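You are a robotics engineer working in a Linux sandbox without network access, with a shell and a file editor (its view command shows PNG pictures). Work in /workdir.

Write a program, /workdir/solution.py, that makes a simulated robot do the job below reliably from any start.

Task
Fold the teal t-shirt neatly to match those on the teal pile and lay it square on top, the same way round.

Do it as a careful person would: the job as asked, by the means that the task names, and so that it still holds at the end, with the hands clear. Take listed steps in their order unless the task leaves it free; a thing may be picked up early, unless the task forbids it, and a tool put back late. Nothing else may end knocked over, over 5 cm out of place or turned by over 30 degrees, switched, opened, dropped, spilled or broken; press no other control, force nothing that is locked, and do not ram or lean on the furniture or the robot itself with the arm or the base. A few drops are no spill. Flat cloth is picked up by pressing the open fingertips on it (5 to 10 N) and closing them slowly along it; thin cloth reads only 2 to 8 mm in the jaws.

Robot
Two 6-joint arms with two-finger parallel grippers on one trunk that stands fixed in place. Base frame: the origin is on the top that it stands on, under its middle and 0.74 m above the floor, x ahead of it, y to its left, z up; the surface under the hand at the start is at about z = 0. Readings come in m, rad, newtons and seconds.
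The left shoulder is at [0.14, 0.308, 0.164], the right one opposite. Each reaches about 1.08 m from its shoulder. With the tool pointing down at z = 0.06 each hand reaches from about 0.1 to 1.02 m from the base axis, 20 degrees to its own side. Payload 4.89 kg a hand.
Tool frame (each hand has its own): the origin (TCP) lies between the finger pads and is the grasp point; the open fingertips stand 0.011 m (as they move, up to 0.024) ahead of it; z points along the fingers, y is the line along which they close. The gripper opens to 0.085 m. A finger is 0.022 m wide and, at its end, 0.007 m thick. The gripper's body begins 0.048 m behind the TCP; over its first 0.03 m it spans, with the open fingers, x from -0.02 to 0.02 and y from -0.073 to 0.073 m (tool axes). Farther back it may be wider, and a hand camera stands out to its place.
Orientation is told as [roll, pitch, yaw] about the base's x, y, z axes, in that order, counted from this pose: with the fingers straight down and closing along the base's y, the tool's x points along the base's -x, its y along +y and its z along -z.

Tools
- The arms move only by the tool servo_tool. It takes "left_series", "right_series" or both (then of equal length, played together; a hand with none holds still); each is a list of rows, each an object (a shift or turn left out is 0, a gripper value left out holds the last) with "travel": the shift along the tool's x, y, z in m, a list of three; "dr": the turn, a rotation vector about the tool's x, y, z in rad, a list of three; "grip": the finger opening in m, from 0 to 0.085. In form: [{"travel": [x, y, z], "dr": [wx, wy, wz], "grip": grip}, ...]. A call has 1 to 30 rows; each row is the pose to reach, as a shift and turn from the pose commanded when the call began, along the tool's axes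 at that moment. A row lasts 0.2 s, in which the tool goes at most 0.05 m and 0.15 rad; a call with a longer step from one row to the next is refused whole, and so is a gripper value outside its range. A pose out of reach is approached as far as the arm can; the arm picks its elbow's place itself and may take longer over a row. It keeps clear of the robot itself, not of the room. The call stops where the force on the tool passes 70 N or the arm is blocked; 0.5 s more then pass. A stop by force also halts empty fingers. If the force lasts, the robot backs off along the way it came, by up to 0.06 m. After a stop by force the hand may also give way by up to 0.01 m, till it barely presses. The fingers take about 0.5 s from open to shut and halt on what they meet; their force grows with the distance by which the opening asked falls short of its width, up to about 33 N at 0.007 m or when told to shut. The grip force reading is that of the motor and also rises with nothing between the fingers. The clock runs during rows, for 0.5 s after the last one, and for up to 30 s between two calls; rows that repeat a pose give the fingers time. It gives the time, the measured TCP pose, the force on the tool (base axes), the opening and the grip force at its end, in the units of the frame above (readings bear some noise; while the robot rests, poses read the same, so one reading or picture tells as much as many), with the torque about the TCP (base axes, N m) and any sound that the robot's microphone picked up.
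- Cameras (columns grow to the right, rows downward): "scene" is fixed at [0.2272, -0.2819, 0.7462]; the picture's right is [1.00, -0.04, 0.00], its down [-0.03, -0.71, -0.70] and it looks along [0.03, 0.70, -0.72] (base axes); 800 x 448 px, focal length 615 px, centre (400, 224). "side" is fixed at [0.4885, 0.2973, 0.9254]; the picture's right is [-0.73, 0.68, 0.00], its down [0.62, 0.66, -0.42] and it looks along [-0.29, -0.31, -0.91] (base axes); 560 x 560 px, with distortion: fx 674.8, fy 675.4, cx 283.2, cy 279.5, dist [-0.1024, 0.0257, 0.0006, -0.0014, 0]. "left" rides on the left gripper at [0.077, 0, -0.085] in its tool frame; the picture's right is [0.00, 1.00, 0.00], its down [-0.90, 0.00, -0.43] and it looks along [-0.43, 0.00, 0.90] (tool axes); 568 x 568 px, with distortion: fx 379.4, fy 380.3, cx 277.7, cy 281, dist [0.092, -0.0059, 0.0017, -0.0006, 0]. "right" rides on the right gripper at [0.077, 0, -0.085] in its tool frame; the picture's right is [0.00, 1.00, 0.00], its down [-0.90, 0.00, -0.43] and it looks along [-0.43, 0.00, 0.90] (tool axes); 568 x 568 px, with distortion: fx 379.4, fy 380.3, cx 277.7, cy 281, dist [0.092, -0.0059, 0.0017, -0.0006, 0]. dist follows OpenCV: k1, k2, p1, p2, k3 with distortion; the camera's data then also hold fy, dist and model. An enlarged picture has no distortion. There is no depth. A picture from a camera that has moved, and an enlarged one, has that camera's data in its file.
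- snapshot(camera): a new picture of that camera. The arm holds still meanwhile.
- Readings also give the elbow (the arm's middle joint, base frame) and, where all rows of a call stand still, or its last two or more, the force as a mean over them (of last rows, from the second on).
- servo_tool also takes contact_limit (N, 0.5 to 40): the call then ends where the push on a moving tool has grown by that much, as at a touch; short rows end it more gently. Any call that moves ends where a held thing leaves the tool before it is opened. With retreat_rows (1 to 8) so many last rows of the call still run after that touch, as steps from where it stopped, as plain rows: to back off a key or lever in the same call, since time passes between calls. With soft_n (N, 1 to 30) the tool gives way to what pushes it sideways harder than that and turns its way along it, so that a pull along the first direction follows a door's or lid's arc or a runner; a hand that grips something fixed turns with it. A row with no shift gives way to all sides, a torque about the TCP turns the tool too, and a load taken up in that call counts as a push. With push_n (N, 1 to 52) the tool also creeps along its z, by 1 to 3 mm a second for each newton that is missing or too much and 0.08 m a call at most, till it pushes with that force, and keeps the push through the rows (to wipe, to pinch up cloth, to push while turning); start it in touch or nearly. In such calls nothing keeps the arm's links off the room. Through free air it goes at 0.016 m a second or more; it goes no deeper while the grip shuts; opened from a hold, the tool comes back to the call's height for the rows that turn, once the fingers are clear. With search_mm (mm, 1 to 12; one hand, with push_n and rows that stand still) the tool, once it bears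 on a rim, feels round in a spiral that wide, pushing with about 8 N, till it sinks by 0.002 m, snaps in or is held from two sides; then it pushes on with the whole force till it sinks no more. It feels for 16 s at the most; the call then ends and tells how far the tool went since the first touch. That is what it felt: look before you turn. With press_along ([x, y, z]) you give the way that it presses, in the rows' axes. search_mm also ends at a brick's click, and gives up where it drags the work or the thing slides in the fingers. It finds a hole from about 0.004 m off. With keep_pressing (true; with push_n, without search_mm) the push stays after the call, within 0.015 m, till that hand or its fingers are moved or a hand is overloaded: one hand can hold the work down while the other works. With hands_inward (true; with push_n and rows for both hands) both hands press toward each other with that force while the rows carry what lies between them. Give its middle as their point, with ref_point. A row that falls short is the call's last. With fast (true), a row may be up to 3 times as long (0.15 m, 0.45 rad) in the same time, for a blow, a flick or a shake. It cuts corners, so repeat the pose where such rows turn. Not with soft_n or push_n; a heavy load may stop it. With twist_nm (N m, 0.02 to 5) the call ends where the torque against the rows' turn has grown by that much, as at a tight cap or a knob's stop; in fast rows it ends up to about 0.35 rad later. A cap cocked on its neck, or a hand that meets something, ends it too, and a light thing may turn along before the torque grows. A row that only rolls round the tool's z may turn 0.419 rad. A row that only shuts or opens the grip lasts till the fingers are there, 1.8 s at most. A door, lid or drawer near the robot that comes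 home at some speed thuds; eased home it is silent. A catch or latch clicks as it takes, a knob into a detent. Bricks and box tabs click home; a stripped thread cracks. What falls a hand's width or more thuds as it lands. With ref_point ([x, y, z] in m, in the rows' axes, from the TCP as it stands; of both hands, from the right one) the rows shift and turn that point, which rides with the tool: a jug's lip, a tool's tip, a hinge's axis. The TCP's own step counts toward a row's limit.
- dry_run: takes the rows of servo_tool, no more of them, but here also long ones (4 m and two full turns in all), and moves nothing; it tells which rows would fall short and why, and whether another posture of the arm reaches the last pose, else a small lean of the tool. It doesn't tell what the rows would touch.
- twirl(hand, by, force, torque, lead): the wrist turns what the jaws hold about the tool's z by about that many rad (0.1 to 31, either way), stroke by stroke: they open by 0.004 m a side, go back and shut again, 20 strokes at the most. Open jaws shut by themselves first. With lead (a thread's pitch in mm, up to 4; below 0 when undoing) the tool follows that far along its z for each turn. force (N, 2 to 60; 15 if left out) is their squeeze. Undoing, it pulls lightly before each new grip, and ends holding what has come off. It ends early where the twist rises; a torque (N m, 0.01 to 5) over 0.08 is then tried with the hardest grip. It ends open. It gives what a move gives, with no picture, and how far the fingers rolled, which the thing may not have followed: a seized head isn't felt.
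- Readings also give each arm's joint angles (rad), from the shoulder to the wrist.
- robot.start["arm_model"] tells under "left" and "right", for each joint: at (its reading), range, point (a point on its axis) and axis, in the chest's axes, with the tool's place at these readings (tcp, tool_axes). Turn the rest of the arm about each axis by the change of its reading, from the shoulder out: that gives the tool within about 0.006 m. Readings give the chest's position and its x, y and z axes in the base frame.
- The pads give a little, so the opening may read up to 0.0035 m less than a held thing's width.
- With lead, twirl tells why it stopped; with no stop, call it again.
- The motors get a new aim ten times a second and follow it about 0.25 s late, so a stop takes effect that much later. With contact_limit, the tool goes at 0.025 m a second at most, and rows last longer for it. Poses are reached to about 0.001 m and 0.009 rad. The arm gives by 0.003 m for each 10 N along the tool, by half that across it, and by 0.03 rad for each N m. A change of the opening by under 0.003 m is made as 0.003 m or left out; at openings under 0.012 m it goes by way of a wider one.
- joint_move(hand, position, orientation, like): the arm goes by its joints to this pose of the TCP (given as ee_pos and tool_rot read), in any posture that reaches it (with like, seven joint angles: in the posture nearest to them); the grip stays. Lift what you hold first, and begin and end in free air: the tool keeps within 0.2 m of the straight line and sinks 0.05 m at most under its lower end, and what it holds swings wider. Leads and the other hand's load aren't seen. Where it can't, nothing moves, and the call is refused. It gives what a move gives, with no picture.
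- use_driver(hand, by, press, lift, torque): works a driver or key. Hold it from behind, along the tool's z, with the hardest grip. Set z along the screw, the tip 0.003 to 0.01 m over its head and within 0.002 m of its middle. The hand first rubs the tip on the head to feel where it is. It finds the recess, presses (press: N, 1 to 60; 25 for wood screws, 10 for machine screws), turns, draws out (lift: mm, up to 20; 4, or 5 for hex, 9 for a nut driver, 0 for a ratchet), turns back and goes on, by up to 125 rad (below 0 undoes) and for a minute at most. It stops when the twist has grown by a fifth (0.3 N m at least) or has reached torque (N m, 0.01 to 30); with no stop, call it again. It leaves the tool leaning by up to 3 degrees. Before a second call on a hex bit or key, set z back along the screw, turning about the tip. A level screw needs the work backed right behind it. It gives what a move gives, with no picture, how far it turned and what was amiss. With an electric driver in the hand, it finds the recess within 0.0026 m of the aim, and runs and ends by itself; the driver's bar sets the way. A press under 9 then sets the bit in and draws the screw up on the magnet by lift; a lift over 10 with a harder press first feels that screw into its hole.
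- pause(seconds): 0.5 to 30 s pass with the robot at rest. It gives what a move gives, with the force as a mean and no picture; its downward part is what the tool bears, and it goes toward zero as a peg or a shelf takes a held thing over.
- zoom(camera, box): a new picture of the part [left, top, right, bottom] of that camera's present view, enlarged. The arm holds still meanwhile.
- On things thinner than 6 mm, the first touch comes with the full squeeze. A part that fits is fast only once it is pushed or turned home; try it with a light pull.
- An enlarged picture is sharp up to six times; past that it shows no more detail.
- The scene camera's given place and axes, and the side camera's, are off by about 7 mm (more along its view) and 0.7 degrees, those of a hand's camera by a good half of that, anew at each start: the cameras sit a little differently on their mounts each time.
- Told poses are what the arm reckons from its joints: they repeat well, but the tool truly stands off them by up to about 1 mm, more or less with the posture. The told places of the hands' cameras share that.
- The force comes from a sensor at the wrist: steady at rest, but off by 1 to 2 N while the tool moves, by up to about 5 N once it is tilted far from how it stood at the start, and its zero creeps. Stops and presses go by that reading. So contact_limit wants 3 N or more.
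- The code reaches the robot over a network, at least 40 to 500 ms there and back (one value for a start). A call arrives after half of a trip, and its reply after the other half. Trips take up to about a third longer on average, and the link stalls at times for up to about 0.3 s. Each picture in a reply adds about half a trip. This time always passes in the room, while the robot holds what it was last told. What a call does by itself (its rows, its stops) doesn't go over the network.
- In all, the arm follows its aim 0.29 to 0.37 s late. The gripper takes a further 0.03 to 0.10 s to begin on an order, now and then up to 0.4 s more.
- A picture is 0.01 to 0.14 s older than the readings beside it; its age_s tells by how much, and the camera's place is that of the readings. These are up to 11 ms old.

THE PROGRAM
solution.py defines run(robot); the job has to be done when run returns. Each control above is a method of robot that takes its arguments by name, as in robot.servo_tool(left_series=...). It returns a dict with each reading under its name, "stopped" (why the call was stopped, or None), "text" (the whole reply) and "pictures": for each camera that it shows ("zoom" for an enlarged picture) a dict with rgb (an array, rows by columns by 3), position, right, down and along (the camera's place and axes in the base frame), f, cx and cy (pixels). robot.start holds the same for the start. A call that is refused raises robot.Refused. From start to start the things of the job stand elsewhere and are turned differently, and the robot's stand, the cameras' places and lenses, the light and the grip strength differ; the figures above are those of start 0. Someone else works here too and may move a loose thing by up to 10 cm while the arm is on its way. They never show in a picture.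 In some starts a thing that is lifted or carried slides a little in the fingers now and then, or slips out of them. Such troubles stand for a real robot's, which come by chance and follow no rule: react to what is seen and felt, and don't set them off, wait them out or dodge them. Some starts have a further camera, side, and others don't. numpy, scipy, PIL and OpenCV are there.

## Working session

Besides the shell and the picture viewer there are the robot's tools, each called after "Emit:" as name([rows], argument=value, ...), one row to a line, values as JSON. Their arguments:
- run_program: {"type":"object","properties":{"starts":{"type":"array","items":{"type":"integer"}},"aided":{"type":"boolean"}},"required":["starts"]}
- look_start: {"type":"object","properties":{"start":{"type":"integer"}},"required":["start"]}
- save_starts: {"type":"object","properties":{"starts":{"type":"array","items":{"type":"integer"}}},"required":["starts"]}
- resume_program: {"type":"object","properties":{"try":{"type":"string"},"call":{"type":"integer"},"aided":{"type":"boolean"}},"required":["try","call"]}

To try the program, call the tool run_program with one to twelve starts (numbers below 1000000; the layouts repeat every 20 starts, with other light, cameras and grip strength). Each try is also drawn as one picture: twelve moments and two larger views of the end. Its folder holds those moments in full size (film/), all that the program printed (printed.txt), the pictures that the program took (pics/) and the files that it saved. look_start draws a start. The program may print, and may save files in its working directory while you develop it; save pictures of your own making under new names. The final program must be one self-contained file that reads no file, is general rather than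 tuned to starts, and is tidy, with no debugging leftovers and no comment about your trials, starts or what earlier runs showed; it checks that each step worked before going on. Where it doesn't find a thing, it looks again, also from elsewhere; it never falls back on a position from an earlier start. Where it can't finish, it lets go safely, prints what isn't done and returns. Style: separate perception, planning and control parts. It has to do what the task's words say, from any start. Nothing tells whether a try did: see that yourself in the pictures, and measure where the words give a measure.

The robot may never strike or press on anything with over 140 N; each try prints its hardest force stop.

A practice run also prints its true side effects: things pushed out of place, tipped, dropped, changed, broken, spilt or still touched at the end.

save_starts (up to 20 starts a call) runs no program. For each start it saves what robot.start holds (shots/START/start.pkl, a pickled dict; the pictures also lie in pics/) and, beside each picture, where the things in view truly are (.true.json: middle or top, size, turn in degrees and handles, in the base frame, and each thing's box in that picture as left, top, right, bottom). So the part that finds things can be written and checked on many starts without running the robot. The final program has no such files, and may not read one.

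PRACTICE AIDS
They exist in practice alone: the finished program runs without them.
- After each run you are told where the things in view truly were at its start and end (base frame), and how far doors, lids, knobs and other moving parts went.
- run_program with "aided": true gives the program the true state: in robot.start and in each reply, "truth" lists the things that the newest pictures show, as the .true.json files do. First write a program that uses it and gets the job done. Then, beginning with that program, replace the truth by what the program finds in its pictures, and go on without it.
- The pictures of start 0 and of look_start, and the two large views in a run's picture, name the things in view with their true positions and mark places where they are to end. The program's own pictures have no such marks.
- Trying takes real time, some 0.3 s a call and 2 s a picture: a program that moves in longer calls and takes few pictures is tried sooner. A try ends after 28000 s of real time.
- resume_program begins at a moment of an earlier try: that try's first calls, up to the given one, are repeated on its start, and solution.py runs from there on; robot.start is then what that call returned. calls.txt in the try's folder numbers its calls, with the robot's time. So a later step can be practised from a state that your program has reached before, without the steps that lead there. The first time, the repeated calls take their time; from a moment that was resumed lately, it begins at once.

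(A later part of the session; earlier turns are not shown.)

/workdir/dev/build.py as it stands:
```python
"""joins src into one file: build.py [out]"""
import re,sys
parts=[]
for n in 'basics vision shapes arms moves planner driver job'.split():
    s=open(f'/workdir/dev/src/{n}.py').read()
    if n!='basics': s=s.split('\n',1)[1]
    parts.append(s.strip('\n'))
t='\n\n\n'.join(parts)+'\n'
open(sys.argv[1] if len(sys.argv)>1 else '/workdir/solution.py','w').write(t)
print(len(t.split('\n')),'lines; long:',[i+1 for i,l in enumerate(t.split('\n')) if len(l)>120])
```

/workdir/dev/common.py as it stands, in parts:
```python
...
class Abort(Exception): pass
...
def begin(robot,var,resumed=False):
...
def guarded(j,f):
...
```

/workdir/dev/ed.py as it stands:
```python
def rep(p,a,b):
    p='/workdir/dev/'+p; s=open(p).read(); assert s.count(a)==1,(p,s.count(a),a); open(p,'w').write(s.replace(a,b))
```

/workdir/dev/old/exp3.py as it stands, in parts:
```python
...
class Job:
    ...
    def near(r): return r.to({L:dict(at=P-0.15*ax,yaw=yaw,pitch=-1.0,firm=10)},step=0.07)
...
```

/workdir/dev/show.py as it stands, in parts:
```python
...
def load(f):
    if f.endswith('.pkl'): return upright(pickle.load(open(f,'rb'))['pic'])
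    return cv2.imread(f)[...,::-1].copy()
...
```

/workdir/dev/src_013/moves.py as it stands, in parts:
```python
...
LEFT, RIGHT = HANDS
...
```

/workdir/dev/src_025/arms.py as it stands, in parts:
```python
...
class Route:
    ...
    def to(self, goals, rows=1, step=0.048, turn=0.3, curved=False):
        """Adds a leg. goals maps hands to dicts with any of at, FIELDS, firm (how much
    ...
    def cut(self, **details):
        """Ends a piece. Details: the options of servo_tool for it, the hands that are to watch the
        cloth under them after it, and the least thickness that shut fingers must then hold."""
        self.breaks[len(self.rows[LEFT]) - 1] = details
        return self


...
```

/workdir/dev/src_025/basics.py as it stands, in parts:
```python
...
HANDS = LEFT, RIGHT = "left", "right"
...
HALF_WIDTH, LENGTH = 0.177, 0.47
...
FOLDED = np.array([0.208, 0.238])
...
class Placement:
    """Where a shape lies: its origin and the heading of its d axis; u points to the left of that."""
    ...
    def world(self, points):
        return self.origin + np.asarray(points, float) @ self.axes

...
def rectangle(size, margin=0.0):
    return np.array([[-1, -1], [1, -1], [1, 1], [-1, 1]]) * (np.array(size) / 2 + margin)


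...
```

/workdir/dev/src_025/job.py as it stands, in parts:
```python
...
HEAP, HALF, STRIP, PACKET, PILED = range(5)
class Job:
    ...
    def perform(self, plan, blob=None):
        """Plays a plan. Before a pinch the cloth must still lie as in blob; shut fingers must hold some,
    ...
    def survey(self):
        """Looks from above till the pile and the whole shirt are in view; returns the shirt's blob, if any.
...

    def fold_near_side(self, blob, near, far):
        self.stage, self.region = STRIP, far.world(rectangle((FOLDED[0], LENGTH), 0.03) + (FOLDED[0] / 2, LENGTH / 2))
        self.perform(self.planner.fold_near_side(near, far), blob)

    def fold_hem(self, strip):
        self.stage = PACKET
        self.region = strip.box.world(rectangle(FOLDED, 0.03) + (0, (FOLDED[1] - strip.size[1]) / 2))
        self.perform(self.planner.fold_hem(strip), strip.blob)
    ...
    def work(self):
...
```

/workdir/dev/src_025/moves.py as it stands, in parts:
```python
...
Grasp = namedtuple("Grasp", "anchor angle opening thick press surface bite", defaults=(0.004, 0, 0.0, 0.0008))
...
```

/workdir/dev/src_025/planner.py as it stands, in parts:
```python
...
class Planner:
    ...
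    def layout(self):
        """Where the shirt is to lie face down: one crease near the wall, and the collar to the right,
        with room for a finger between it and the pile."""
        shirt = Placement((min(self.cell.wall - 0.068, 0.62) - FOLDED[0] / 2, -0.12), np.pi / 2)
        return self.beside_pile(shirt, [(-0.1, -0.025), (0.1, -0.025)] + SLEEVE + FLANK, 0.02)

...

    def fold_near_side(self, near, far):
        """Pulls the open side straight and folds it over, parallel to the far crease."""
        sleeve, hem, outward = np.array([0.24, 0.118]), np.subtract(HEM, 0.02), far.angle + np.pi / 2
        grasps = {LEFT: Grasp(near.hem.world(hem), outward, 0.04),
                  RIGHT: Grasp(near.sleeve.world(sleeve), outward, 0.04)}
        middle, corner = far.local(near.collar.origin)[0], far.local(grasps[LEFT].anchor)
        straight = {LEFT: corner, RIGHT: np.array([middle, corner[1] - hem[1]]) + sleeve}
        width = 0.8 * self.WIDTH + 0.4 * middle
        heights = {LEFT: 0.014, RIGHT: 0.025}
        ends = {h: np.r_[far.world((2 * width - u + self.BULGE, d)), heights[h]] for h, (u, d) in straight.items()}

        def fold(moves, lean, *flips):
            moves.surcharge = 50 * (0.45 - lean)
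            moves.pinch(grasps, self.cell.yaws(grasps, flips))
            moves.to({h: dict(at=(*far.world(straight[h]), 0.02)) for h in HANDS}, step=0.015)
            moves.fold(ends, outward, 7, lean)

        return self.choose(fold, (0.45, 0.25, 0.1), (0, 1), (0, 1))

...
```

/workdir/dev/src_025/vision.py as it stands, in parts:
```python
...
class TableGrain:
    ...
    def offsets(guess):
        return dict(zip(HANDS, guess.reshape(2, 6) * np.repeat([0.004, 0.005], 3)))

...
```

View /workdir/dev/v.png

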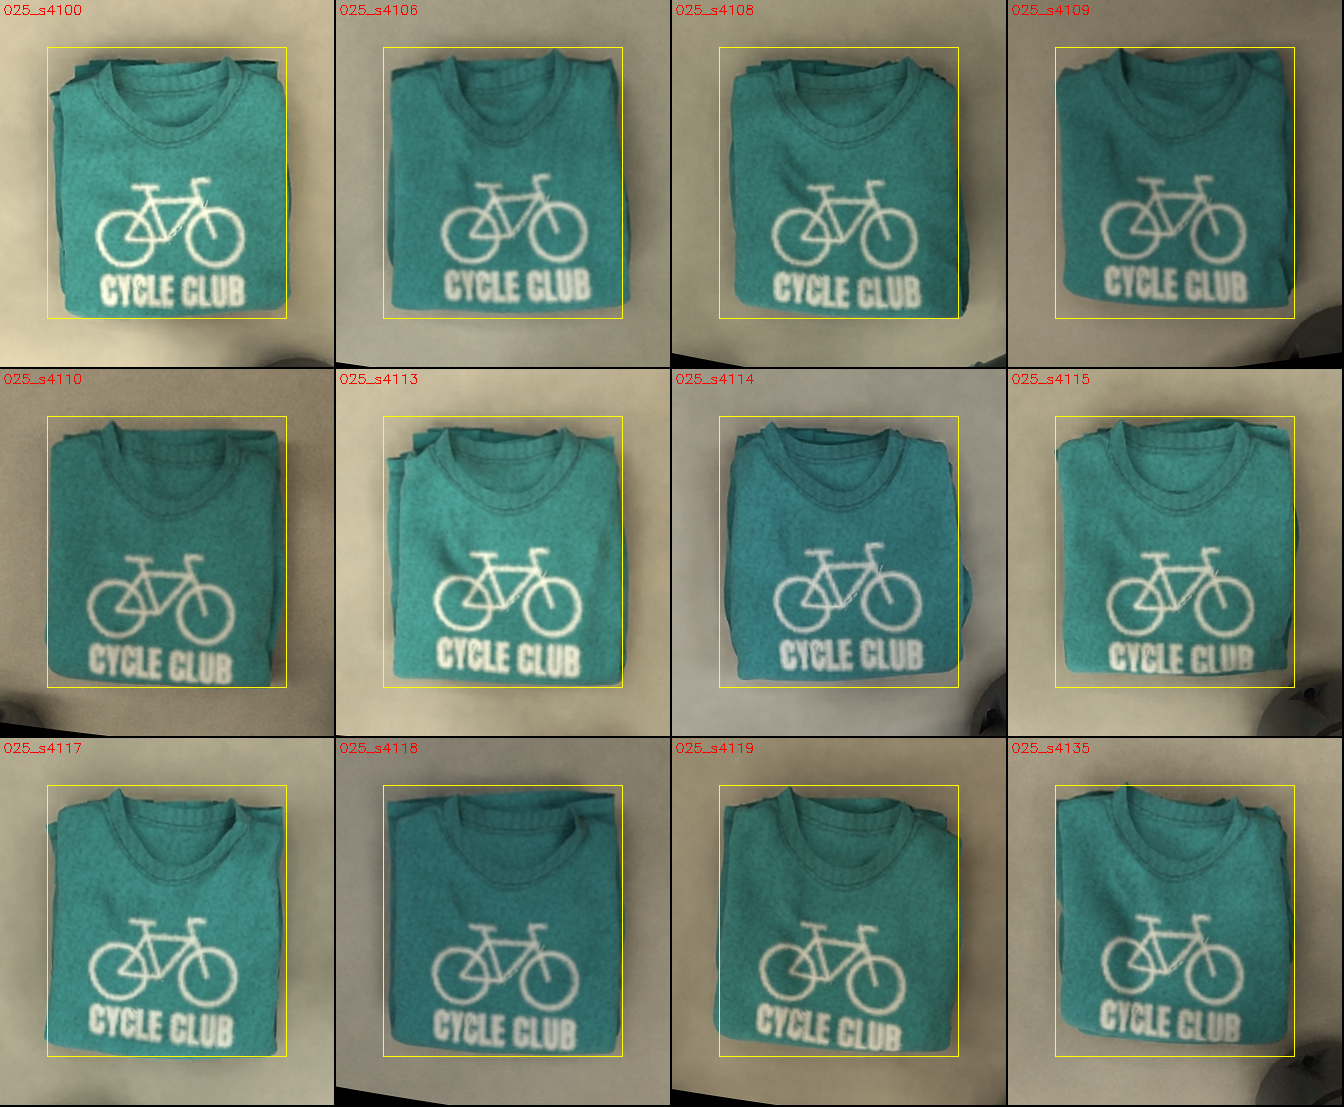

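View /workdir/runs/025_start4109/film.png

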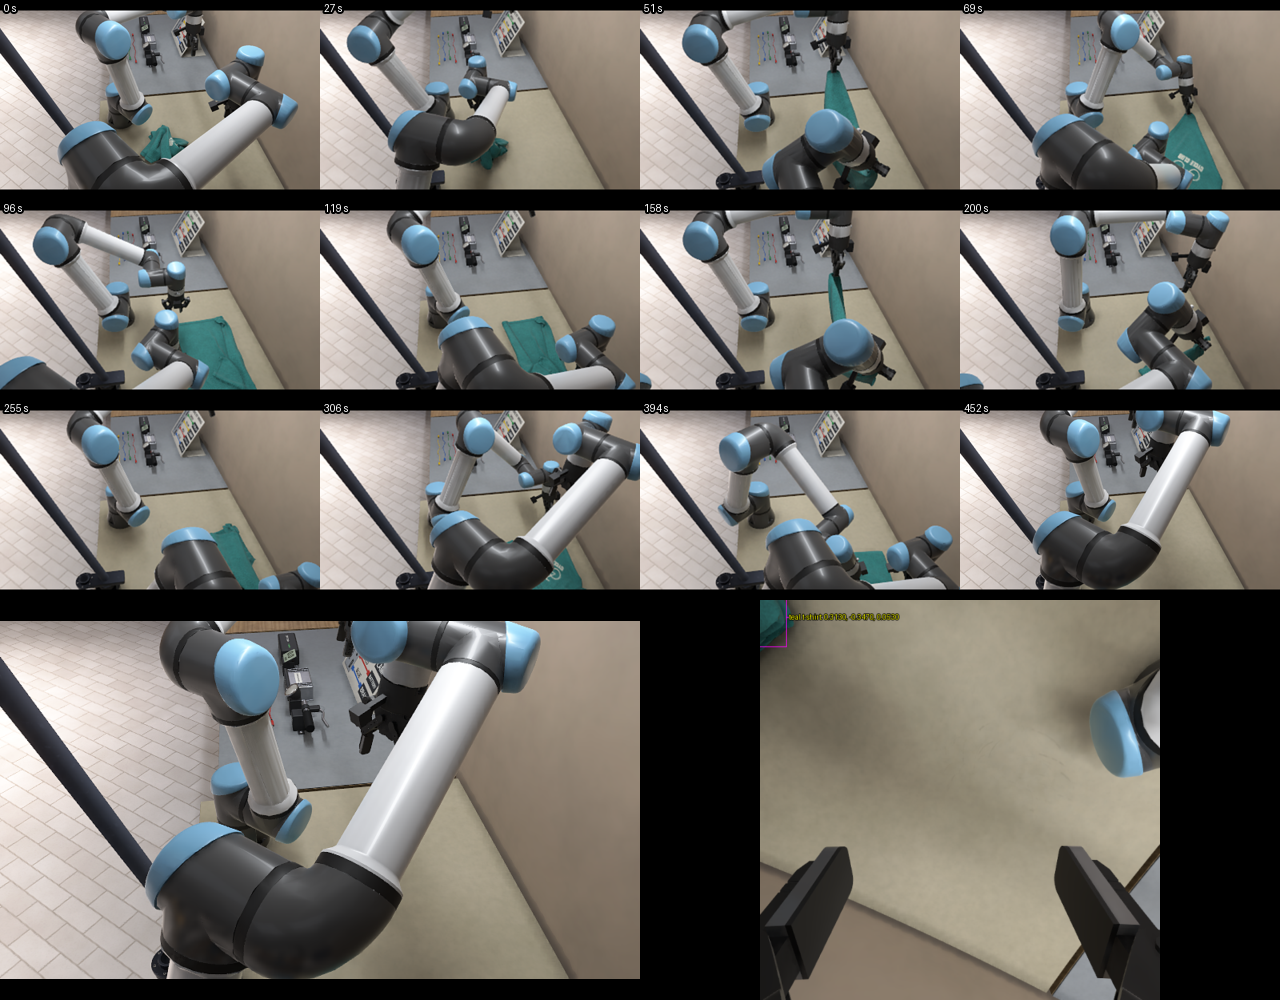

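```bash
cd /workdir/runs/025_start4109/pics; python - <<'EOF'
import cv2,numpy as np
fs=['051_left','054_left','055_right','063_left','087_right','091_left','113_right','118_left']
ims=[cv2.resize(cv2.imread(f+'.png'),(400,400)) for f in fs]
for im,f in zip(ims,fs): cv2.putText(im,f,(4,16),0,0.55,(0,0,255),2)
cv2.imwrite('/workdir/dev/v1.png',np.vstack([np.hstack(ims[:4]),np.hstack(ims[4:])]))
EOF
```

```text
(no output)
```

View /workdir/dev/v1.png

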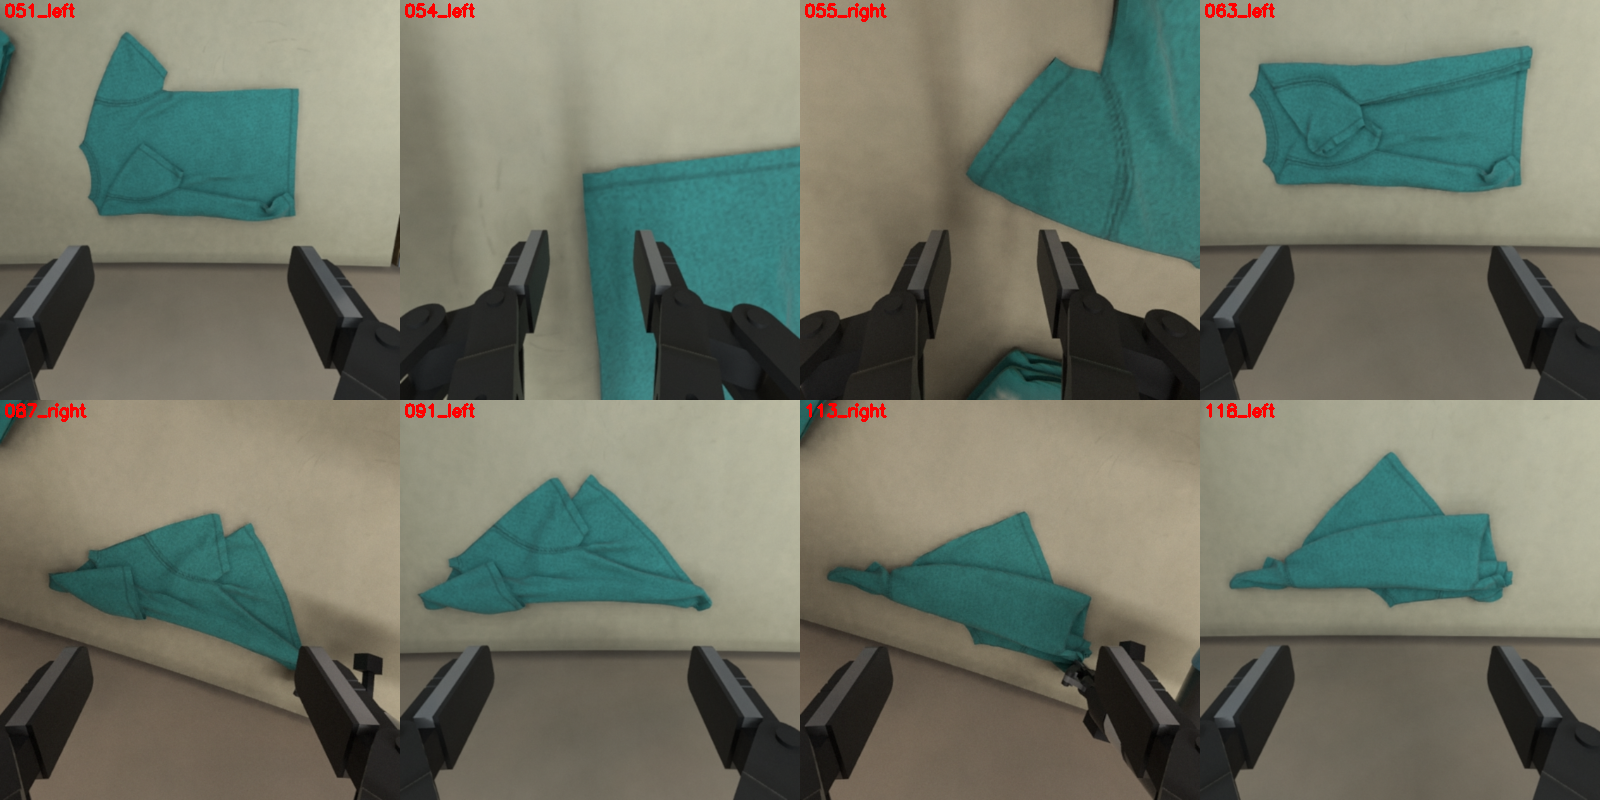

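```bash
cd /workdir/dev; python - <<'EOF'
from ed import rep
rep('src/planner.py','''    def fold_near_side(self, near, far):
        """Pulls the open side straight and folds it over, parallel to the far crease."""
''','''    def fold_near_side(self, near, far, press):
        """Pulls the open side straight and folds it over, parallel to the far crease."""
''')
rep('src/planner.py','''        grasps = {LEFT: Grasp(near.hem.world(hem), outward, 0.04),
                  RIGHT: Grasp(near.sleeve.world(sleeve), outward, 0.04)}
''','''        grasps = {LEFT: Grasp(near.hem.world(hem), outward, 0.04, press=press),
                  RIGHT: Grasp(near.sleeve.world(sleeve), outward, 0.04, press=press)}
''')
rep('src/planner.py','''            moves.to({h: dict(at=(*far.world(straight[h]), 0.02)) for h in HANDS}, step=0.015)
''','''            moves.to({h: dict(at=(*far.world(straight[h]), 0.02)) for h in HANDS}, step=0.015).cut()
''')
rep('src/job.py','''    def fold_near_side(self, blob, near, far):
        self.stage, self.region = STRIP, far.world(rectangle((FOLDED[0], LENGTH), 0.03) + (FOLDED[0] / 2, LENGTH / 2))
        self.perform(self.planner.fold_near_side(near, far), blob)
''','''    def fold_near_side(self, blob, near, far):
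        """The fingers take the edge with a light touch; after a miss they press on it."""
        self.stage, self.region = STRIP, far.world(rectangle((FOLDED[0], LENGTH), 0.03) + (FOLDED[0] / 2, LENGTH / 2))
        press, self.misses = 8 if self.misses else 0, self.misses + 1
        self.perform(self.planner.fold_near_side(near, far, press), blob)
        self.misses = 0
''')
EOF
cat > half.py <<'EOF'
from common import *
def run(robot):
    j,s=begin(robot,lambda k:{'tmax':200,'setbacks':3,'peek':False,'why':0.003},resumed=True)
    j.offsets=s.offsets=pickle.load(open('/workdir/runs/025_start4109/offsets.pk','rb'))
    j.cell.wall=0.734; j.stage=HALF; j.shirt_seen=True
    j.region=np.array([[.3,-.15],[.3,.4],[.72,-.15],[.72,.4]])
    def stop(*a): raise Abort('strip reached')
    j.fold_hem=stop; j.unfold=lambda b:(_ for _ in ()).throw(Abort('would unfold'))
    def go():
        j.survey()
        j.work()
    guarded(j,go)
EOF
cat > /workdir/solution.py <<'EOF'
import sys
sys.path[:0]=['/workdir/dev','/workdir/dev/src']
from half import run
EOF
```

```text
(no output)
```

Emit:
resume_program(try="025_start4109", call=36, aided=false)

```text
start 4109: the program ran to its end; ended at 122 s after 21 calls; force stops 0; side effects: none; picture: runs/026_start4109/film.png
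truly, at the start (base frame, m): teal t-shirt middle [0.271, 0.184, 0.026], its own corners (two of the hem, then the upper outer ends) [[0.213, 0.169, 0.006], [0.245, 0.212, 0.002], [0.276, 0.15, 0.001], [0.289, 0.329, 0.007]], the middle of its top edge [0.315, 0.217, 0.002], 20% lying open
truly, at the end (base frame, m): teal t-shirt middle [0.513, 0.1, 0.007], its own corners (two of the hem, then the upper outer ends) [[0.477, 0.326, 0.015], [0.565, 0.329, 0.009], [0.455, 0.001, 0.01], [0.552, -0.026, 0.028]], the middle of its top edge [0.514, -0.114, 0.002], 52% lying open; folded teal t-shirt middle [0.318, -0.351, 0.031], turned -117.0 degrees; folded teal t-shirt middle [0.323, -0.358, 0.01], turned -120.0 degrees
abort strip reached
```

```bash
cd /workdir; cut -c1-230 runs/026_start4109/log.txt
```

```text
start 4109 {'tmax': 200, 'setbacks': 3, 'peek': False, 'why': 0.003} 16:16:46
wall 0.726
[1 servo] 2s n3 sim 1.8 t=91.6 l [0.569,0.125,0.513] [0.0,0.2,-0.0] F[-0.8,0.4,-0.3] o0.0851 r [0.349,-0.275,0.563] [-0.0,0.2,-0.0] F[-1.9,-0.9,-0.8] o0.0848
[2 snaps] 2s pile
[3 snaps] 2s shirt1
[4 servo] 3s n3 sim 3.2 t=94.8 l [0.396,0.114,0.618] [-0.0,0.1,-0.0] F[-0.3,-0.5,-0.3] o0.0851 r [0.372,-0.372,0.413] [0.0,0.2,-0.3] F[-1.1,-0.6,-1.0] o0.0848
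[5 snaps] 2s pile
[6 snaps] 2s shirt1
  # pile [0.318, -0.353, 2.655, 0.927]
[7 servo] 4s n3 sim 4.0 t=98.8 l [0.494,0.114,0.564] [0.0,0.2,-0.0] F[-0.5,0.1,-0.3] o0.0851 r [0.372,-0.373,0.413] [-0.0,0.2,-0.3] F[-1.1,-0.9,-0.9] o0.0848
[8 snaps] 2s pile
[9 snaps] 2s shirt1
  # pile [0.318, -0.352, 2.652, 0.932]
  # bundle stage 1 [0.469, 0.115, 1.464, 0.731] [0.375, 0.487] False False ink 0.0
  # side 1 True [0.696, 0.906, 0.891, 0.965]
  # side -1 False [0.504, 0.58, 0.954, 0.843]
  # crease [0.004, 0.014, 0.012, 0.02, 0.027] True [0.607, -0.123, 1.526, 1.0]
  plan fold_near_side cost 14 margin 0.022 (0.45,1,1) l0.2..0.0 r0.0..0.0 cpu 3.7
[10 servo] 5s n6 sim 5.5 t=104.3 l [0.337,0.315,0.138] [0.1,0.2,-1.6] F[-0.2,0.6,-0.1] o0.0395 r [0.252,-0.012,0.135] [0.1,-0.0,-1.6] F[0.0,-0.5,-0.3] o0.0403
[11 snaps] 2s near
[12 snaps] 2s near
[13 servo] 11s n4 sim 3.9 t=108.2 l [0.338,0.315,0.031] [0.1,0.2,-1.6] F[-0.5,1.6,0.2] o0.0395 r [0.252,-0.012,0.029] [0.1,0.0,-1.6] F[0.1,-0.2,0.1] o0.0403
[14 servo] 31s n12 sim 3.4 t=111.6 l [0.357,0.316,0.045] [0.1,0.1,-1.6] F[-0.1,0.8,-0.4] o0.002 r [0.277,-0.012,0.044] [0.1,-0.0,-1.6] F[-0.1,0.2,0.1] o0.0031
[15 servo] 23s n8 sim 2.6 t=114.2 l [0.5,0.311,0.036] [-0.4,0.0,-1.6] F[-1.9,-0.5,-0.3] o0.002 r [0.546,-0.025,0.045] [-0.4,0.0,-1.6] F[-2.7,-1.0,-0.9] o0.0031
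[16 servo] 17s n7 sim 2.4 t=116.6 l [0.543,0.31,0.094] [0.0,0.0,-1.6] F[0.4,0.1,-0.4] o0.04 r [0.589,-0.026,0.102] [-0.0,-0.0,-1.6] F[-0.4,-0.5,-0.3] o0.0403
[17 servo] 3s n7 sim 2.7 t=119.3 l [0.572,0.117,0.413] [0.0,0.2,-0.0] F[-0.1,0.1,0.1] o0.0851 r [0.372,-0.372,0.413] [-0.0,0.2,-0.4] F[-0.7,-0.3,-0.9] o0.0851
[18 snaps] 2s pile
[19 snaps] 2s shirt2
  # pile [0.318, -0.352, 2.639, 0.927]
  # bundle stage 2 [0.514, 0.114, 1.544, 0.921] [0.21, 0.483] True False ink 0.0
ABORT strip reached
[20 snaps] 2s fail
[21 snaps] 2s fail
```

```bash
cd /workdir/dev; python - <<'EOF'
from ed import rep
rep('half.py','''    def go():
        j.survey()
''','''    orig=j.planner.fold_near_side
    def wrong(near,far,press):
        if not press: near.hem=Placement(near.hem.origin-(0.05,0),near.hem.angle)
        return orig(near,far,press)
    j.planner.fold_near_side=wrong
    j.region=j.planner.layout().world([(-0.12,-0.03),(-0.12,0.51),(0.2,0.51),(0.3,0.11)])
    def go():
''')
rep('half.py',"j.cell.wall=0.734; ","j.cell.wall=0.734; j.cell.pile=Placement((0.318,-0.352),2.652); ")
rep('half.py',"    def go():\n","    j.cell.pile=None\n    def go():\n")
EOF
cat half.py
```

```text
from common import *
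def run(robot):
    j,s=begin(robot,lambda k:{'tmax':200,'setbacks':3,'peek':False,'why':0.003},resumed=True)
    j.offsets=s.offsets=pickle.load(open('/workdir/runs/025_start4109/offsets.pk','rb'))
    j.cell.wall=0.734; j.cell.pile=Placement((0.318,-0.352),2.652); j.stage=HALF; j.shirt_seen=True
    j.region=np.array([[.3,-.15],[.3,.4],[.72,-.15],[.72,.4]])
    def stop(*a): raise Abort('strip reached')
    j.fold_hem=stop; j.unfold=lambda b:(_ for _ in ()).throw(Abort('would unfold'))
    orig=j.planner.fold_near_side
    def wrong(near,far,press):
        if not press: near.hem=Placement(near.hem.origin-(0.05,0),near.hem.angle)
        return orig(near,far,press)
    j.planner.fold_near_side=wrong
    j.region=j.planner.layout().world([(-0.12,-0.03),(-0.12,0.51),(0.2,0.51),(0.3,0.11)])
    j.cell.pile=None
    def go():
        j.work()
    guarded(j,go)
```

Emit:
resume_program(try="025_start4109", call=36, aided=false)

```text
start 4109: the program ran to its end; ended at 137 s after 30 calls; force stops 0; side effects: none; picture: runs/027_start4109/film.png
truly, at the start (base frame, m): teal t-shirt middle [0.271, 0.184, 0.026], its own corners (two of the hem, then the upper outer ends) [[0.213, 0.169, 0.006], [0.245, 0.212, 0.002], [0.276, 0.15, 0.001], [0.289, 0.329, 0.007]], the middle of its top edge [0.315, 0.217, 0.002], 20% lying open
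truly, at the end (base frame, m): teal t-shirt middle [0.512, 0.1, 0.007], its own corners (two of the hem, then the upper outer ends) [[0.468, 0.321, 0.02], [0.564, 0.329, 0.009], [0.455, 0.0, 0.009], [0.553, -0.024, 0.027]], the middle of its top edge [0.513, -0.114, 0.002], 52% lying open; folded teal t-shirt middle [0.318, -0.351, 0.031], turned -117.0 degrees; folded teal t-shirt middle [0.323, -0.358, 0.01], turned -120.0 degrees
Letting go and looking again: the left hand has no hold of the shirt
abort strip reached
```

```bash
cd /workdir; grep -v snaps runs/027_start4109/log.txt | cut -c1-200; python dev/build.py; cp solution.py dev/solution_028.py; rm -rf dev/src_028; cp -r dev/src dev/src_028; diff dev/solution_025.py solution.py; cd runs/027_start4109; python - <<'EOF'
import glob,pickle,cv2,numpy as np
fs=sorted(glob.glob('*shirt*.pkl'))
cv2.imwrite('/workdir/dev/v1.png',np.hstack([cv2.resize(pickle.load(open(f,'rb'))['pic']['rgb'][...,::-1],(400,400)) for f in fs[-4:]]))
EOF
```

```text
start 4109 {'tmax': 200, 'setbacks': 3, 'peek': False, 'why': 0.003} 16:20:06
wall 0.726
[1 servo] 3s n3 sim 1.8 t=91.6 l [0.485,0.12,0.513] [0.0,0.2,-0.0] F[-0.8,0.0,-0.4] o0.0851 r [0.349,-0.275,0.563] [0.0,0.2,-0.0] F[-1.3,-1.2,-0.7] o0.0848
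  # pile [0.317, -0.352, 2.659, 0.924]
  # bundle stage 1 [0.469, 0.115, 1.47, 0.73] [0.376, 0.486] False False ink 0.0
  # side 1 True [0.693, 0.906, 0.889, 0.964]
  # side -1 False [0.505, 0.579, 0.953, 0.84]
  # crease [0.004, 0.014, 0.012, 0.02, 0.028] True [0.607, -0.123, 1.526, 1.0]
  plan fold_near_side cost 22 margin 0.024 (0.45,1,0) l0.5..0.1 r0.0..0.0 cpu 2.4
[4 servo] 5s n6 sim 5.3 t=96.9 l [0.288,0.314,0.137] [0.1,0.2,-1.6] F[-0.6,1.1,0.2] o0.0403 r [0.252,-0.014,0.135] [-0.1,0.0,1.5] F[0.1,-0.7,0.3] o0.04
[7 servo] 7s n4 sim 3.4 t=100.3 l [0.288,0.309,0.031] [0.1,0.5,-1.6] F[-1.9,2.4,0.5] o0.0403 r [0.251,-0.013,0.029] [-0.1,0.0,1.5] F[0.1,0.3,0.6] o0.04
[8 servo] 29s n12 sim 3.4 t=103.7 l [0.307,0.308,0.046] [0.1,0.4,-1.6] F[-1.1,2.1,-0.3] o0.0 r [0.277,-0.015,0.044] [-0.1,0.0,1.5] F[0.1,-0.2,0.4] o0.0045
  # SETBACK the left hand has no hold of the shirt
  plan open_hands cost 2 margin 0.024 () l0.4..0.4 r0.0..0.0 cpu 2.6
[9 servo] 16s n5 sim 2.2 t=105.9 l [0.31,0.31,0.134] [0.0,0.4,-1.6] F[-1.9,2.3,-0.1] o0.0501 r [0.28,-0.015,0.131] [0.0,-0.0,1.5] F[-0.4,-0.3,-0.2] o0.0496
[10 servo] 3s n7 sim 2.6 t=108.5 l [0.572,0.116,0.413] [0.0,0.2,-0.0] F[-0.8,-0.3,-0.4] o0.0851 r [0.372,-0.372,0.413] [0.0,0.2,-0.3] F[-0.7,-1.0,-1.2] o0.0851
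[13 servo] 2s n3 sim 3.3 t=111.8 l [0.458,0.114,0.569] [0.0,0.1,0.0] F[-0.1,0.2,-0.2] o0.0851 r [0.372,-0.374,0.413] [-0.0,0.2,-0.3] F[-0.9,-0.3,-0.6] o0.0851
  # pile [0.317, -0.353, 2.657, 0.928]
  # bundle stage 2 [0.469, 0.117, 1.458, 0.748] [0.365, 0.486] False False ink 0.0
  # side 1 True [0.717, 0.923, 0.855, 0.965]
  # side -1 False [0.513, 0.64, 0.956, 0.814]
  # crease [0.004, 0.011, 0.012, 0.022, 0.028] True [0.605, -0.124, 1.521, 1.0]
[16 dry_r] 3s every row is in reach
[17 dry_r] 1s every row is in reach
  plan fold_near_side cost 18 margin 0.018 (0.45,1,1) l0.3..0.0 r0.0..0.0 cpu 4.9
[18 servo] 4s n6 sim 6.4 t=118.2 l [0.337,0.317,0.136] [0.1,0.1,-1.6] F[0.1,0.8,0.0] o0.04 r [0.252,-0.014,0.135] [0.1,-0.0,-1.6] F[0.2,0.1,0.1] o0.04
[21 servo] 5s n4 sim 3.1 t=121.3 l [0.337,0.312,0.03] [0.1,0.3,-1.6] F[-1.0,1.9,0.2] o0.04 r [0.252,-0.014,0.029] [0.1,0.0,-1.6] F[0.4,-0.2,0.0] o0.04
[22 servo] 27s n11 sim 3.2 t=124.5 l [0.356,0.312,0.027] [0.2,0.3,-1.6] F[-2.1,1.4,4.6] o0.0017 r [0.27,-0.015,0.025] [0.2,-0.0,-1.6] F[-1.3,0.0,6.1] o0.0031
[23 servo] 15s n3 sim 1.6 t=126.1 l [0.356,0.311,0.044] [0.2,0.2,-1.6] F[-0.6,1.4,-0.6] o0.0017 r [0.273,-0.012,0.042] [0.2,-0.0,-1.6] F[0.4,0.4,0.1] o0.0031
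[24 servo] 24s n8 sim 2.6 t=128.7 l [0.498,0.309,0.034] [-0.4,0.0,-1.6] F[-1.8,-0.5,-0.4] o0.0011 r [0.547,-0.026,0.044] [-0.5,0.0,-1.6] F[-2.6,-1.1,-0.9] o0.0031
[25 servo] 15s n7 sim 2.4 t=131.1 l [0.541,0.307,0.092] [0.0,0.0,-1.6] F[0.2,0.6,-0.7] o0.0403 r [0.59,-0.029,0.101] [-0.0,0.0,-1.6] F[-0.4,-0.1,-0.1] o0.0403
[26 servo] 3s n7 sim 2.6 t=133.7 l [0.571,0.113,0.411] [0.0,0.2,-0.0] F[-0.3,0.5,-0.3] o0.0851 r [0.373,-0.373,0.411] [0.0,0.2,-0.4] F[-1.0,-0.7,-0.4] o0.0848
  # pile [0.317, -0.353, 2.661, 0.93]
  # bundle stage 2 [0.513, 0.114, 1.547, 0.916] [0.212, 0.482] True False ink 0.0
ABORT strip reached
1624 lines; long: []
1089c1089
<     def fold_near_side(self, near, far):
---
>     def fold_near_side(self, near, far, press):
1092,1093c1092,1093
<         grasps = {LEFT: Grasp(near.hem.world(hem), outward, 0.04),
<                   RIGHT: Grasp(near.sleeve.world(sleeve), outward, 0.04)}
---
>         grasps = {LEFT: Grasp(near.hem.world(hem), outward, 0.04, press=press),
>                   RIGHT: Grasp(near.sleeve.world(sleeve), outward, 0.04, press=press)}
1103c1103
<             moves.to({h: dict(at=(*far.world(straight[h]), 0.02)) for h in HANDS}, step=0.015)
---
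>             moves.to({h: dict(at=(*far.world(straight[h]), 0.02)) for h in HANDS}, step=0.015).cut()
1548a1549
>         """The fingers take the edge with a light touch; after a miss they press on it."""
1550c1551,1553
<         self.perform(self.planner.fold_near_side(near, far), blob)
---
>         press, self.misses = 8 if self.misses else 0, self.misses + 1
>         self.perform(self.planner.fold_near_side(near, far, press), blob)
>         self.misses = 0
```

View /workdir/dev/v1.png

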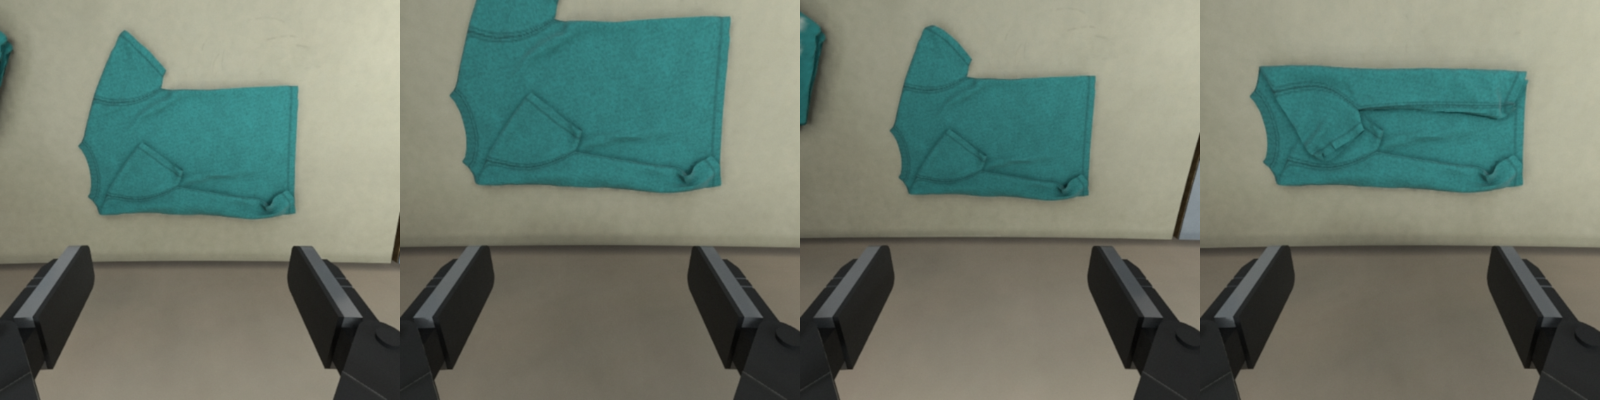

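Emit:
run_program(starts=[4201,4202,4203,4204,4205,4207,4211,4212,4216,4209,4215,4210], aided=false)

```text
start 4201: the program ran to its end; ended at 177 s after 87 calls; force stops 0; side effects: none; picture: runs/028_start4201/film.png
truly, at the start (base frame, m): teal t-shirt middle [0.298, 0.238, 0.026], its own corners (two of the hem, then the upper outer ends) [[0.24, 0.224, 0.006], [0.273, 0.266, 0.002], [0.302, 0.204, 0.001], [0.317, 0.383, 0.007]], the middle of its top edge [0.343, 0.27, 0.002], 21% lying open
truly, at the end (base frame, m): teal t-shirt middle [0.277, -0.275, 0.052], its own corners (two of the hem, then the upper outer ends) [[0.357, -0.191, 0.053], [0.391, -0.276, 0.048], [0.26, -0.228, 0.057], [0.315, -0.316, 0.046]], the middle of its top edge [0.384, -0.235, 0.049], 28% lying open
The shirt lies folded on the pile.

start 4202: the program ran to its end; ended at 212 s after 91 calls; force stops 0; side effects: none; picture: runs/028_start4202/film.png
truly, at the start (base frame, m): teal t-shirt middle [0.361, 0.224, 0.026], its own corners (two of the hem, then the upper outer ends) [[0.306, 0.203, 0.006], [0.334, 0.249, 0.002], [0.37, 0.19, 0.001], [0.365, 0.37, 0.007]], the middle of its top edge [0.403, 0.261, 0.002], 20% lying open; folded teal t-shirt middle [0.359, -0.25, 0.031], turned -118.0 degrees; folded teal t-shirt middle [0.364, -0.257, 0.01], turned -121.0 degrees
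truly, at the end (base frame, m): teal t-shirt middle [0.35, -0.242, 0.052], its own corners (two of the hem, then the upper outer ends) [[0.489, -0.206, 0.051], [0.414, -0.338, 0.05], [0.38, -0.207, 0.051], [0.37, -0.285, 0.047]], the middle of its top edge [0.463, -0.289, 0.043], 29% lying open
The shirt lies folded on the pile.

start 4203: the program ran to its end; ended at 200 s after 86 calls; force stops 0; side effects: none; picture: runs/028_start4203/film.png
truly, at the start (base frame, m): teal t-shirt middle [0.242, 0.289, 0.026], its own corners (two of the hem, then the upper outer ends) [[0.183, 0.288, 0.006], [0.225, 0.322, 0.002], [0.239, 0.254, 0.001], [0.295, 0.425, 0.007]], the middle of its top edge [0.294, 0.31, 0.002], 21% lying open; folded teal t-shirt middle [0.276, -0.252, 0.031], turned -80.0 degrees
truly, at the end (base frame, m): teal t-shirt middle [0.272, -0.252, 0.053], its own corners (two of the hem, then the upper outer ends) [[0.376, -0.18, 0.051], [0.365, -0.274, 0.047], [0.27, -0.207, 0.056], [0.316, -0.292, 0.05]], the middle of its top edge [0.392, -0.237, 0.043], 26% lying open
The shirt lies folded on the pile.

start 4204: the program ran to its end; ended at 181 s after 89 calls; force stops 0; side effects: none; picture: runs/028_start4204/film.png
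truly, at the start (base frame, m): teal t-shirt middle [0.344, 0.246, 0.026], its own corners (two of the hem, then the upper outer ends) [[0.284, 0.247, 0.006], [0.328, 0.279, 0.002], [0.34, 0.211, 0.001], [0.402, 0.38, 0.007]], the middle of its top edge [0.396, 0.265, 0.002], 20% lying open; folded teal t-shirt middle [0.31, -0.231, 0.031], turned -91.0 degrees; folded teal t-shirt middle [0.32, -0.241, 0.01], turned -94.0 degrees
truly, at the end (base frame, m): teal t-shirt middle [0.3, -0.239, 0.053], its own corners (two of the hem, then the upper outer ends) [[0.399, -0.173, 0.06], [0.411, -0.282, 0.048], [0.299, -0.19, 0.06], [0.331, -0.281, 0.046]], the middle of its top edge [0.413, -0.237, 0.047], 26% lying open
The shirt lies folded on the pile.

start 4205: the program ran to its end; ended at 180 s after 92 calls; force stops 0; side effects: none; picture: runs/028_start4205/film.png
truly, at the start (base frame, m): teal t-shirt middle [0.272, 0.06, 0.026], its own corners (two of the hem, then the upper outer ends) [[0.214, 0.048, 0.006], [0.248, 0.089, 0.002], [0.276, 0.026, 0.001], [0.298, 0.204, 0.007]], the middle of its top edge [0.319, 0.091, 0.002], 20% lying open
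truly, at the end (base frame, m): teal t-shirt middle [0.29, -0.412, 0.053], its own corners (two of the hem, then the upper outer ends) [[0.397, -0.369, 0.051], [0.374, -0.445, 0.047], [0.269, -0.37, 0.064], [0.322, -0.453, 0.046]], the middle of its top edge [0.404, -0.42, 0.05], 26% lying open
The shirt lies folded on the pile.

start 4207: the program ran to its end; ended at 208 s after 87 calls; force stops 0; side effects: none; picture: runs/028_start4207/film.png
truly, at the start (base frame, m): teal t-shirt middle [0.272, 0.033, 0.026], its own corners (two of the hem, then the upper outer ends) [[0.213, 0.025, 0.006], [0.25, 0.063, 0.002], [0.273, -0.002, 0.001], [0.307, 0.175, 0.007]], the middle of its top edge [0.32, 0.06, 0.002], 21% lying open; folded teal t-shirt middle [0.317, -0.326, 0.031], turned -72.0 degrees; folded teal t-shirt middle [0.33, -0.323, 0.01], turned -75.0 degrees
truly, at the end (base frame, m): teal t-shirt middle [0.302, -0.332, 0.052], its own corners (two of the hem, then the upper outer ends) [[0.382, -0.249, 0.051], [0.428, -0.33, 0.051], [0.294, -0.284, 0.056], [0.344, -0.365, 0.049]], the middle of its top edge [0.409, -0.297, 0.049], 27% lying open
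The shirt lies folded on the pile.

start 4211: the program ran to its end; ended at 176 s after 89 calls; force stops 0; side effects: none; picture: runs/028_start4211/film.png
truly, at the start (base frame, m): teal t-shirt middle [0.302, 0.189, 0.026], its own corners (two of the hem, then the upper outer ends) [[0.26, 0.145, 0.006], [0.266, 0.199, 0.002], [0.324, 0.162, 0.001], [0.241, 0.322, 0.007]], the middle of its top edge [0.323, 0.24, 0.002], 21% lying open; folded teal t-shirt middle [0.292, -0.238, 0.031], turned -99.0 degrees; folded teal t-shirt middle [0.3, -0.254, 0.01], turned -102.0 degrees
truly, at the end (base frame, m): teal t-shirt middle [0.284, -0.23, 0.051], its own corners (two of the hem, then the upper outer ends) [[0.408, -0.211, 0.051], [0.39, -0.281, 0.047], [0.294, -0.178, 0.058], [0.294, -0.273, 0.053]], the middle of its top edge [0.398, -0.254, 0.048], 27% lying open
The shirt lies folded on the pile.

start 4212: the program ran to its end; ended at 180 s after 90 calls; force stops 0; side effects: none; picture: runs/028_start4212/film.png
truly, at the start (base frame, m): teal t-shirt middle [0.233, 0.065, 0.026], its own corners (two of the hem, then the upper outer ends) [[0.173, 0.062, 0.006], [0.214, 0.097, 0.002], [0.23, 0.03, 0.001], [0.282, 0.202, 0.007]], the middle of its top edge [0.283, 0.087, 0.002], 20% lying open
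truly, at the end (base frame, m): teal t-shirt middle [0.338, -0.407, 0.052], its own corners (two of the hem, then the upper outer ends) [[0.45, -0.404, 0.051], [0.432, -0.471, 0.047], [0.351, -0.352, 0.06], [0.36, -0.463, 0.049]], the middle of its top edge [0.45, -0.437, 0.051], 28% lying open
The shirt lies folded on the pile.

start 4216: the program ran to its end; ended at 176 s after 89 calls; force stops 0; side effects: none; picture: runs/028_start4216/film.png
truly, at the start (base frame, m): teal t-shirt middle [0.247, 0.272, 0.026], its own corners (two of the hem, then the upper outer ends) [[0.188, 0.266, 0.006], [0.227, 0.303, 0.002], [0.247, 0.237, 0.001], [0.288, 0.412, 0.007]], the middle of its top edge [0.297, 0.297, 0.002], 20% lying open
truly, at the end (base frame, m): teal t-shirt middle [0.278, -0.28, 0.052], its own corners (two of the hem, then the upper outer ends) [[0.353, -0.176, 0.051], [0.397, -0.267, 0.051], [0.247, -0.244, 0.055], [0.329, -0.294, 0.046]], the middle of its top edge [0.376, -0.221, 0.049], 28% lying open
The shirt lies folded on the pile.

start 4209: the program ran to its end; ended at 180 s after 89 calls; force stops 0; side effects: none; picture: runs/028_start4209/film.png
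truly, at the start (base frame, m): teal t-shirt middle [0.271, 0.184, 0.026], its own corners (two of the hem, then the upper outer ends) [[0.213, 0.169, 0.006], [0.245, 0.212, 0.002], [0.276, 0.15, 0.001], [0.289, 0.329, 0.007]], the middle of its top edge [0.315, 0.217, 0.002], 20% lying open
truly, at the end (base frame, m): teal t-shirt middle [0.317, -0.35, 0.053], its own corners (two of the hem, then the upper outer ends) [[0.446, -0.341, 0.059], [0.38, -0.426, 0.047], [0.319, -0.314, 0.055], [0.323, -0.396, 0.046]], the middle of its top edge [0.415, -0.407, 0.047], 28% lying open
The shirt lies folded on the pile.

start 4215: the program ran to its end; ended at 178 s after 92 calls; force stops 0; side effects: none; picture: runs/028_start4215/film.png
truly, at the start (base frame, m): teal t-shirt middle [0.361, 0.245, 0.026], its own corners (two of the hem, then the upper outer ends) [[0.312, 0.211, 0.006], [0.328, 0.263, 0.002], [0.378, 0.214, 0.001], [0.33, 0.388, 0.007]], the middle of its top edge [0.393, 0.291, 0.002], 20% lying open
truly, at the end (base frame, m): teal t-shirt middle [0.186, -0.2, 0.052], its own corners (two of the hem, then the upper outer ends) [[0.266, -0.116, 0.05], [0.29, -0.179, 0.049], [0.151, -0.173, 0.058], [0.216, -0.231, 0.046]], the middle of its top edge [0.288, -0.16, 0.049], 27% lying open
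The shirt lies folded on the pile.

start 4210: the program ran to its end; ended at 173 s after 101 calls; force stops 0; side effects: none; picture: runs/028_start4210/film.png
truly, at the start (base frame, m): teal t-shirt middle [0.27, 0.218, 0.026], its own corners (two of the hem, then the upper outer ends) [[0.218, 0.188, 0.006], [0.238, 0.238, 0.002], [0.284, 0.186, 0.001], [0.249, 0.362, 0.007]], the middle of its top edge [0.304, 0.261, 0.002], 20% lying open; folded teal t-shirt middle [0.216, -0.146, 0.031], turned -84.0 degrees; folded teal t-shirt middle [0.23, -0.149, 0.01], turned -87.0 degrees
truly, at the end (base frame, m): teal t-shirt middle [0.203, -0.148, 0.052], its own corners (two of the hem, then the upper outer ends) [[0.319, -0.09, 0.053], [0.301, -0.162, 0.047], [0.185, -0.107, 0.057], [0.223, -0.195, 0.049]], the middle of its top edge [0.317, -0.128, 0.049], 27% lying open
The shirt lies folded on the pile.
```

```bash
cd /workdir; python dev/evalrun.py 4 runs/028_start42*; cmp solution.py runs/028_start4210/solution.py && echo "solution.py is the file that ran"; grep -nE "open\(|pickle|sys\.path|truth|trial|debug|TODO" solution.py; grep -nE "^import|^from|print\(" solution.py; python -m pyflakes solution.py 2>&1 | head -5
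```

```text
028_start4201 size [218 232] out L,collar,R,fold [ 0 -3  3 -8] turn -2 fill 0.93 
028_start4202 size [223 237] out L,collar,R,fold [ 6 -6  1 -1] turn 1 fill 0.92 
028_start4203 size [206 243] out L,collar,R,fold [-5  8 -4 -9] turn -2 fill 0.90 
028_start4204 size [211 228] out L,collar,R,fold [-9 -9  5 -7] turn 1 fill 0.94 
028_start4205 size [218 233] out L,collar,R,fold [-9 -7 13 -4] turn -3 fill 0.84 
028_start4207 size [213 234] out L,collar,R,fold [ -2 -11   1   1] turn -2 fill 0.93 
028_start4209 size [216 235] out L,collar,R,fold [ -2   2   4 -11] turn -1 fill 0.91 
028_start4210 size [212 242] out L,collar,R,fold [ 0 -5 -2  3] turn -6 fill 0.92 
028_start4211 size [217 237] out L,collar,R,fold [ 5 -2 -3 -5] turn -3 fill 0.94 
028_start4212 size [215 234] out L,collar,R,fold [ -2   1   2 -11] turn -1 fill 0.93 
028_start4215 size [213 234] out L,collar,R,fold [ -2   2   0 -12] turn -0 fill 0.92 
028_start4216 size [217 231] out L,collar,R,fold [-1 -6  3 -6] turn 1 fill 0.93 
solution.py is the file that ran
8:import itertools
9:import re
10:from collections import namedtuple
12:import cv2
13:import numpy as np
14:from scipy import ndimage, optimize
15:from scipy.spatial.transform import Rotation
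1613:                    print("The shirt lies folded on the pile.")
1616:                print("Letting go and looking again:", trouble)
1619:        print("Not done: the shirt is not folded and laid on the pile.")
python3.13: No module named pyflakes
```

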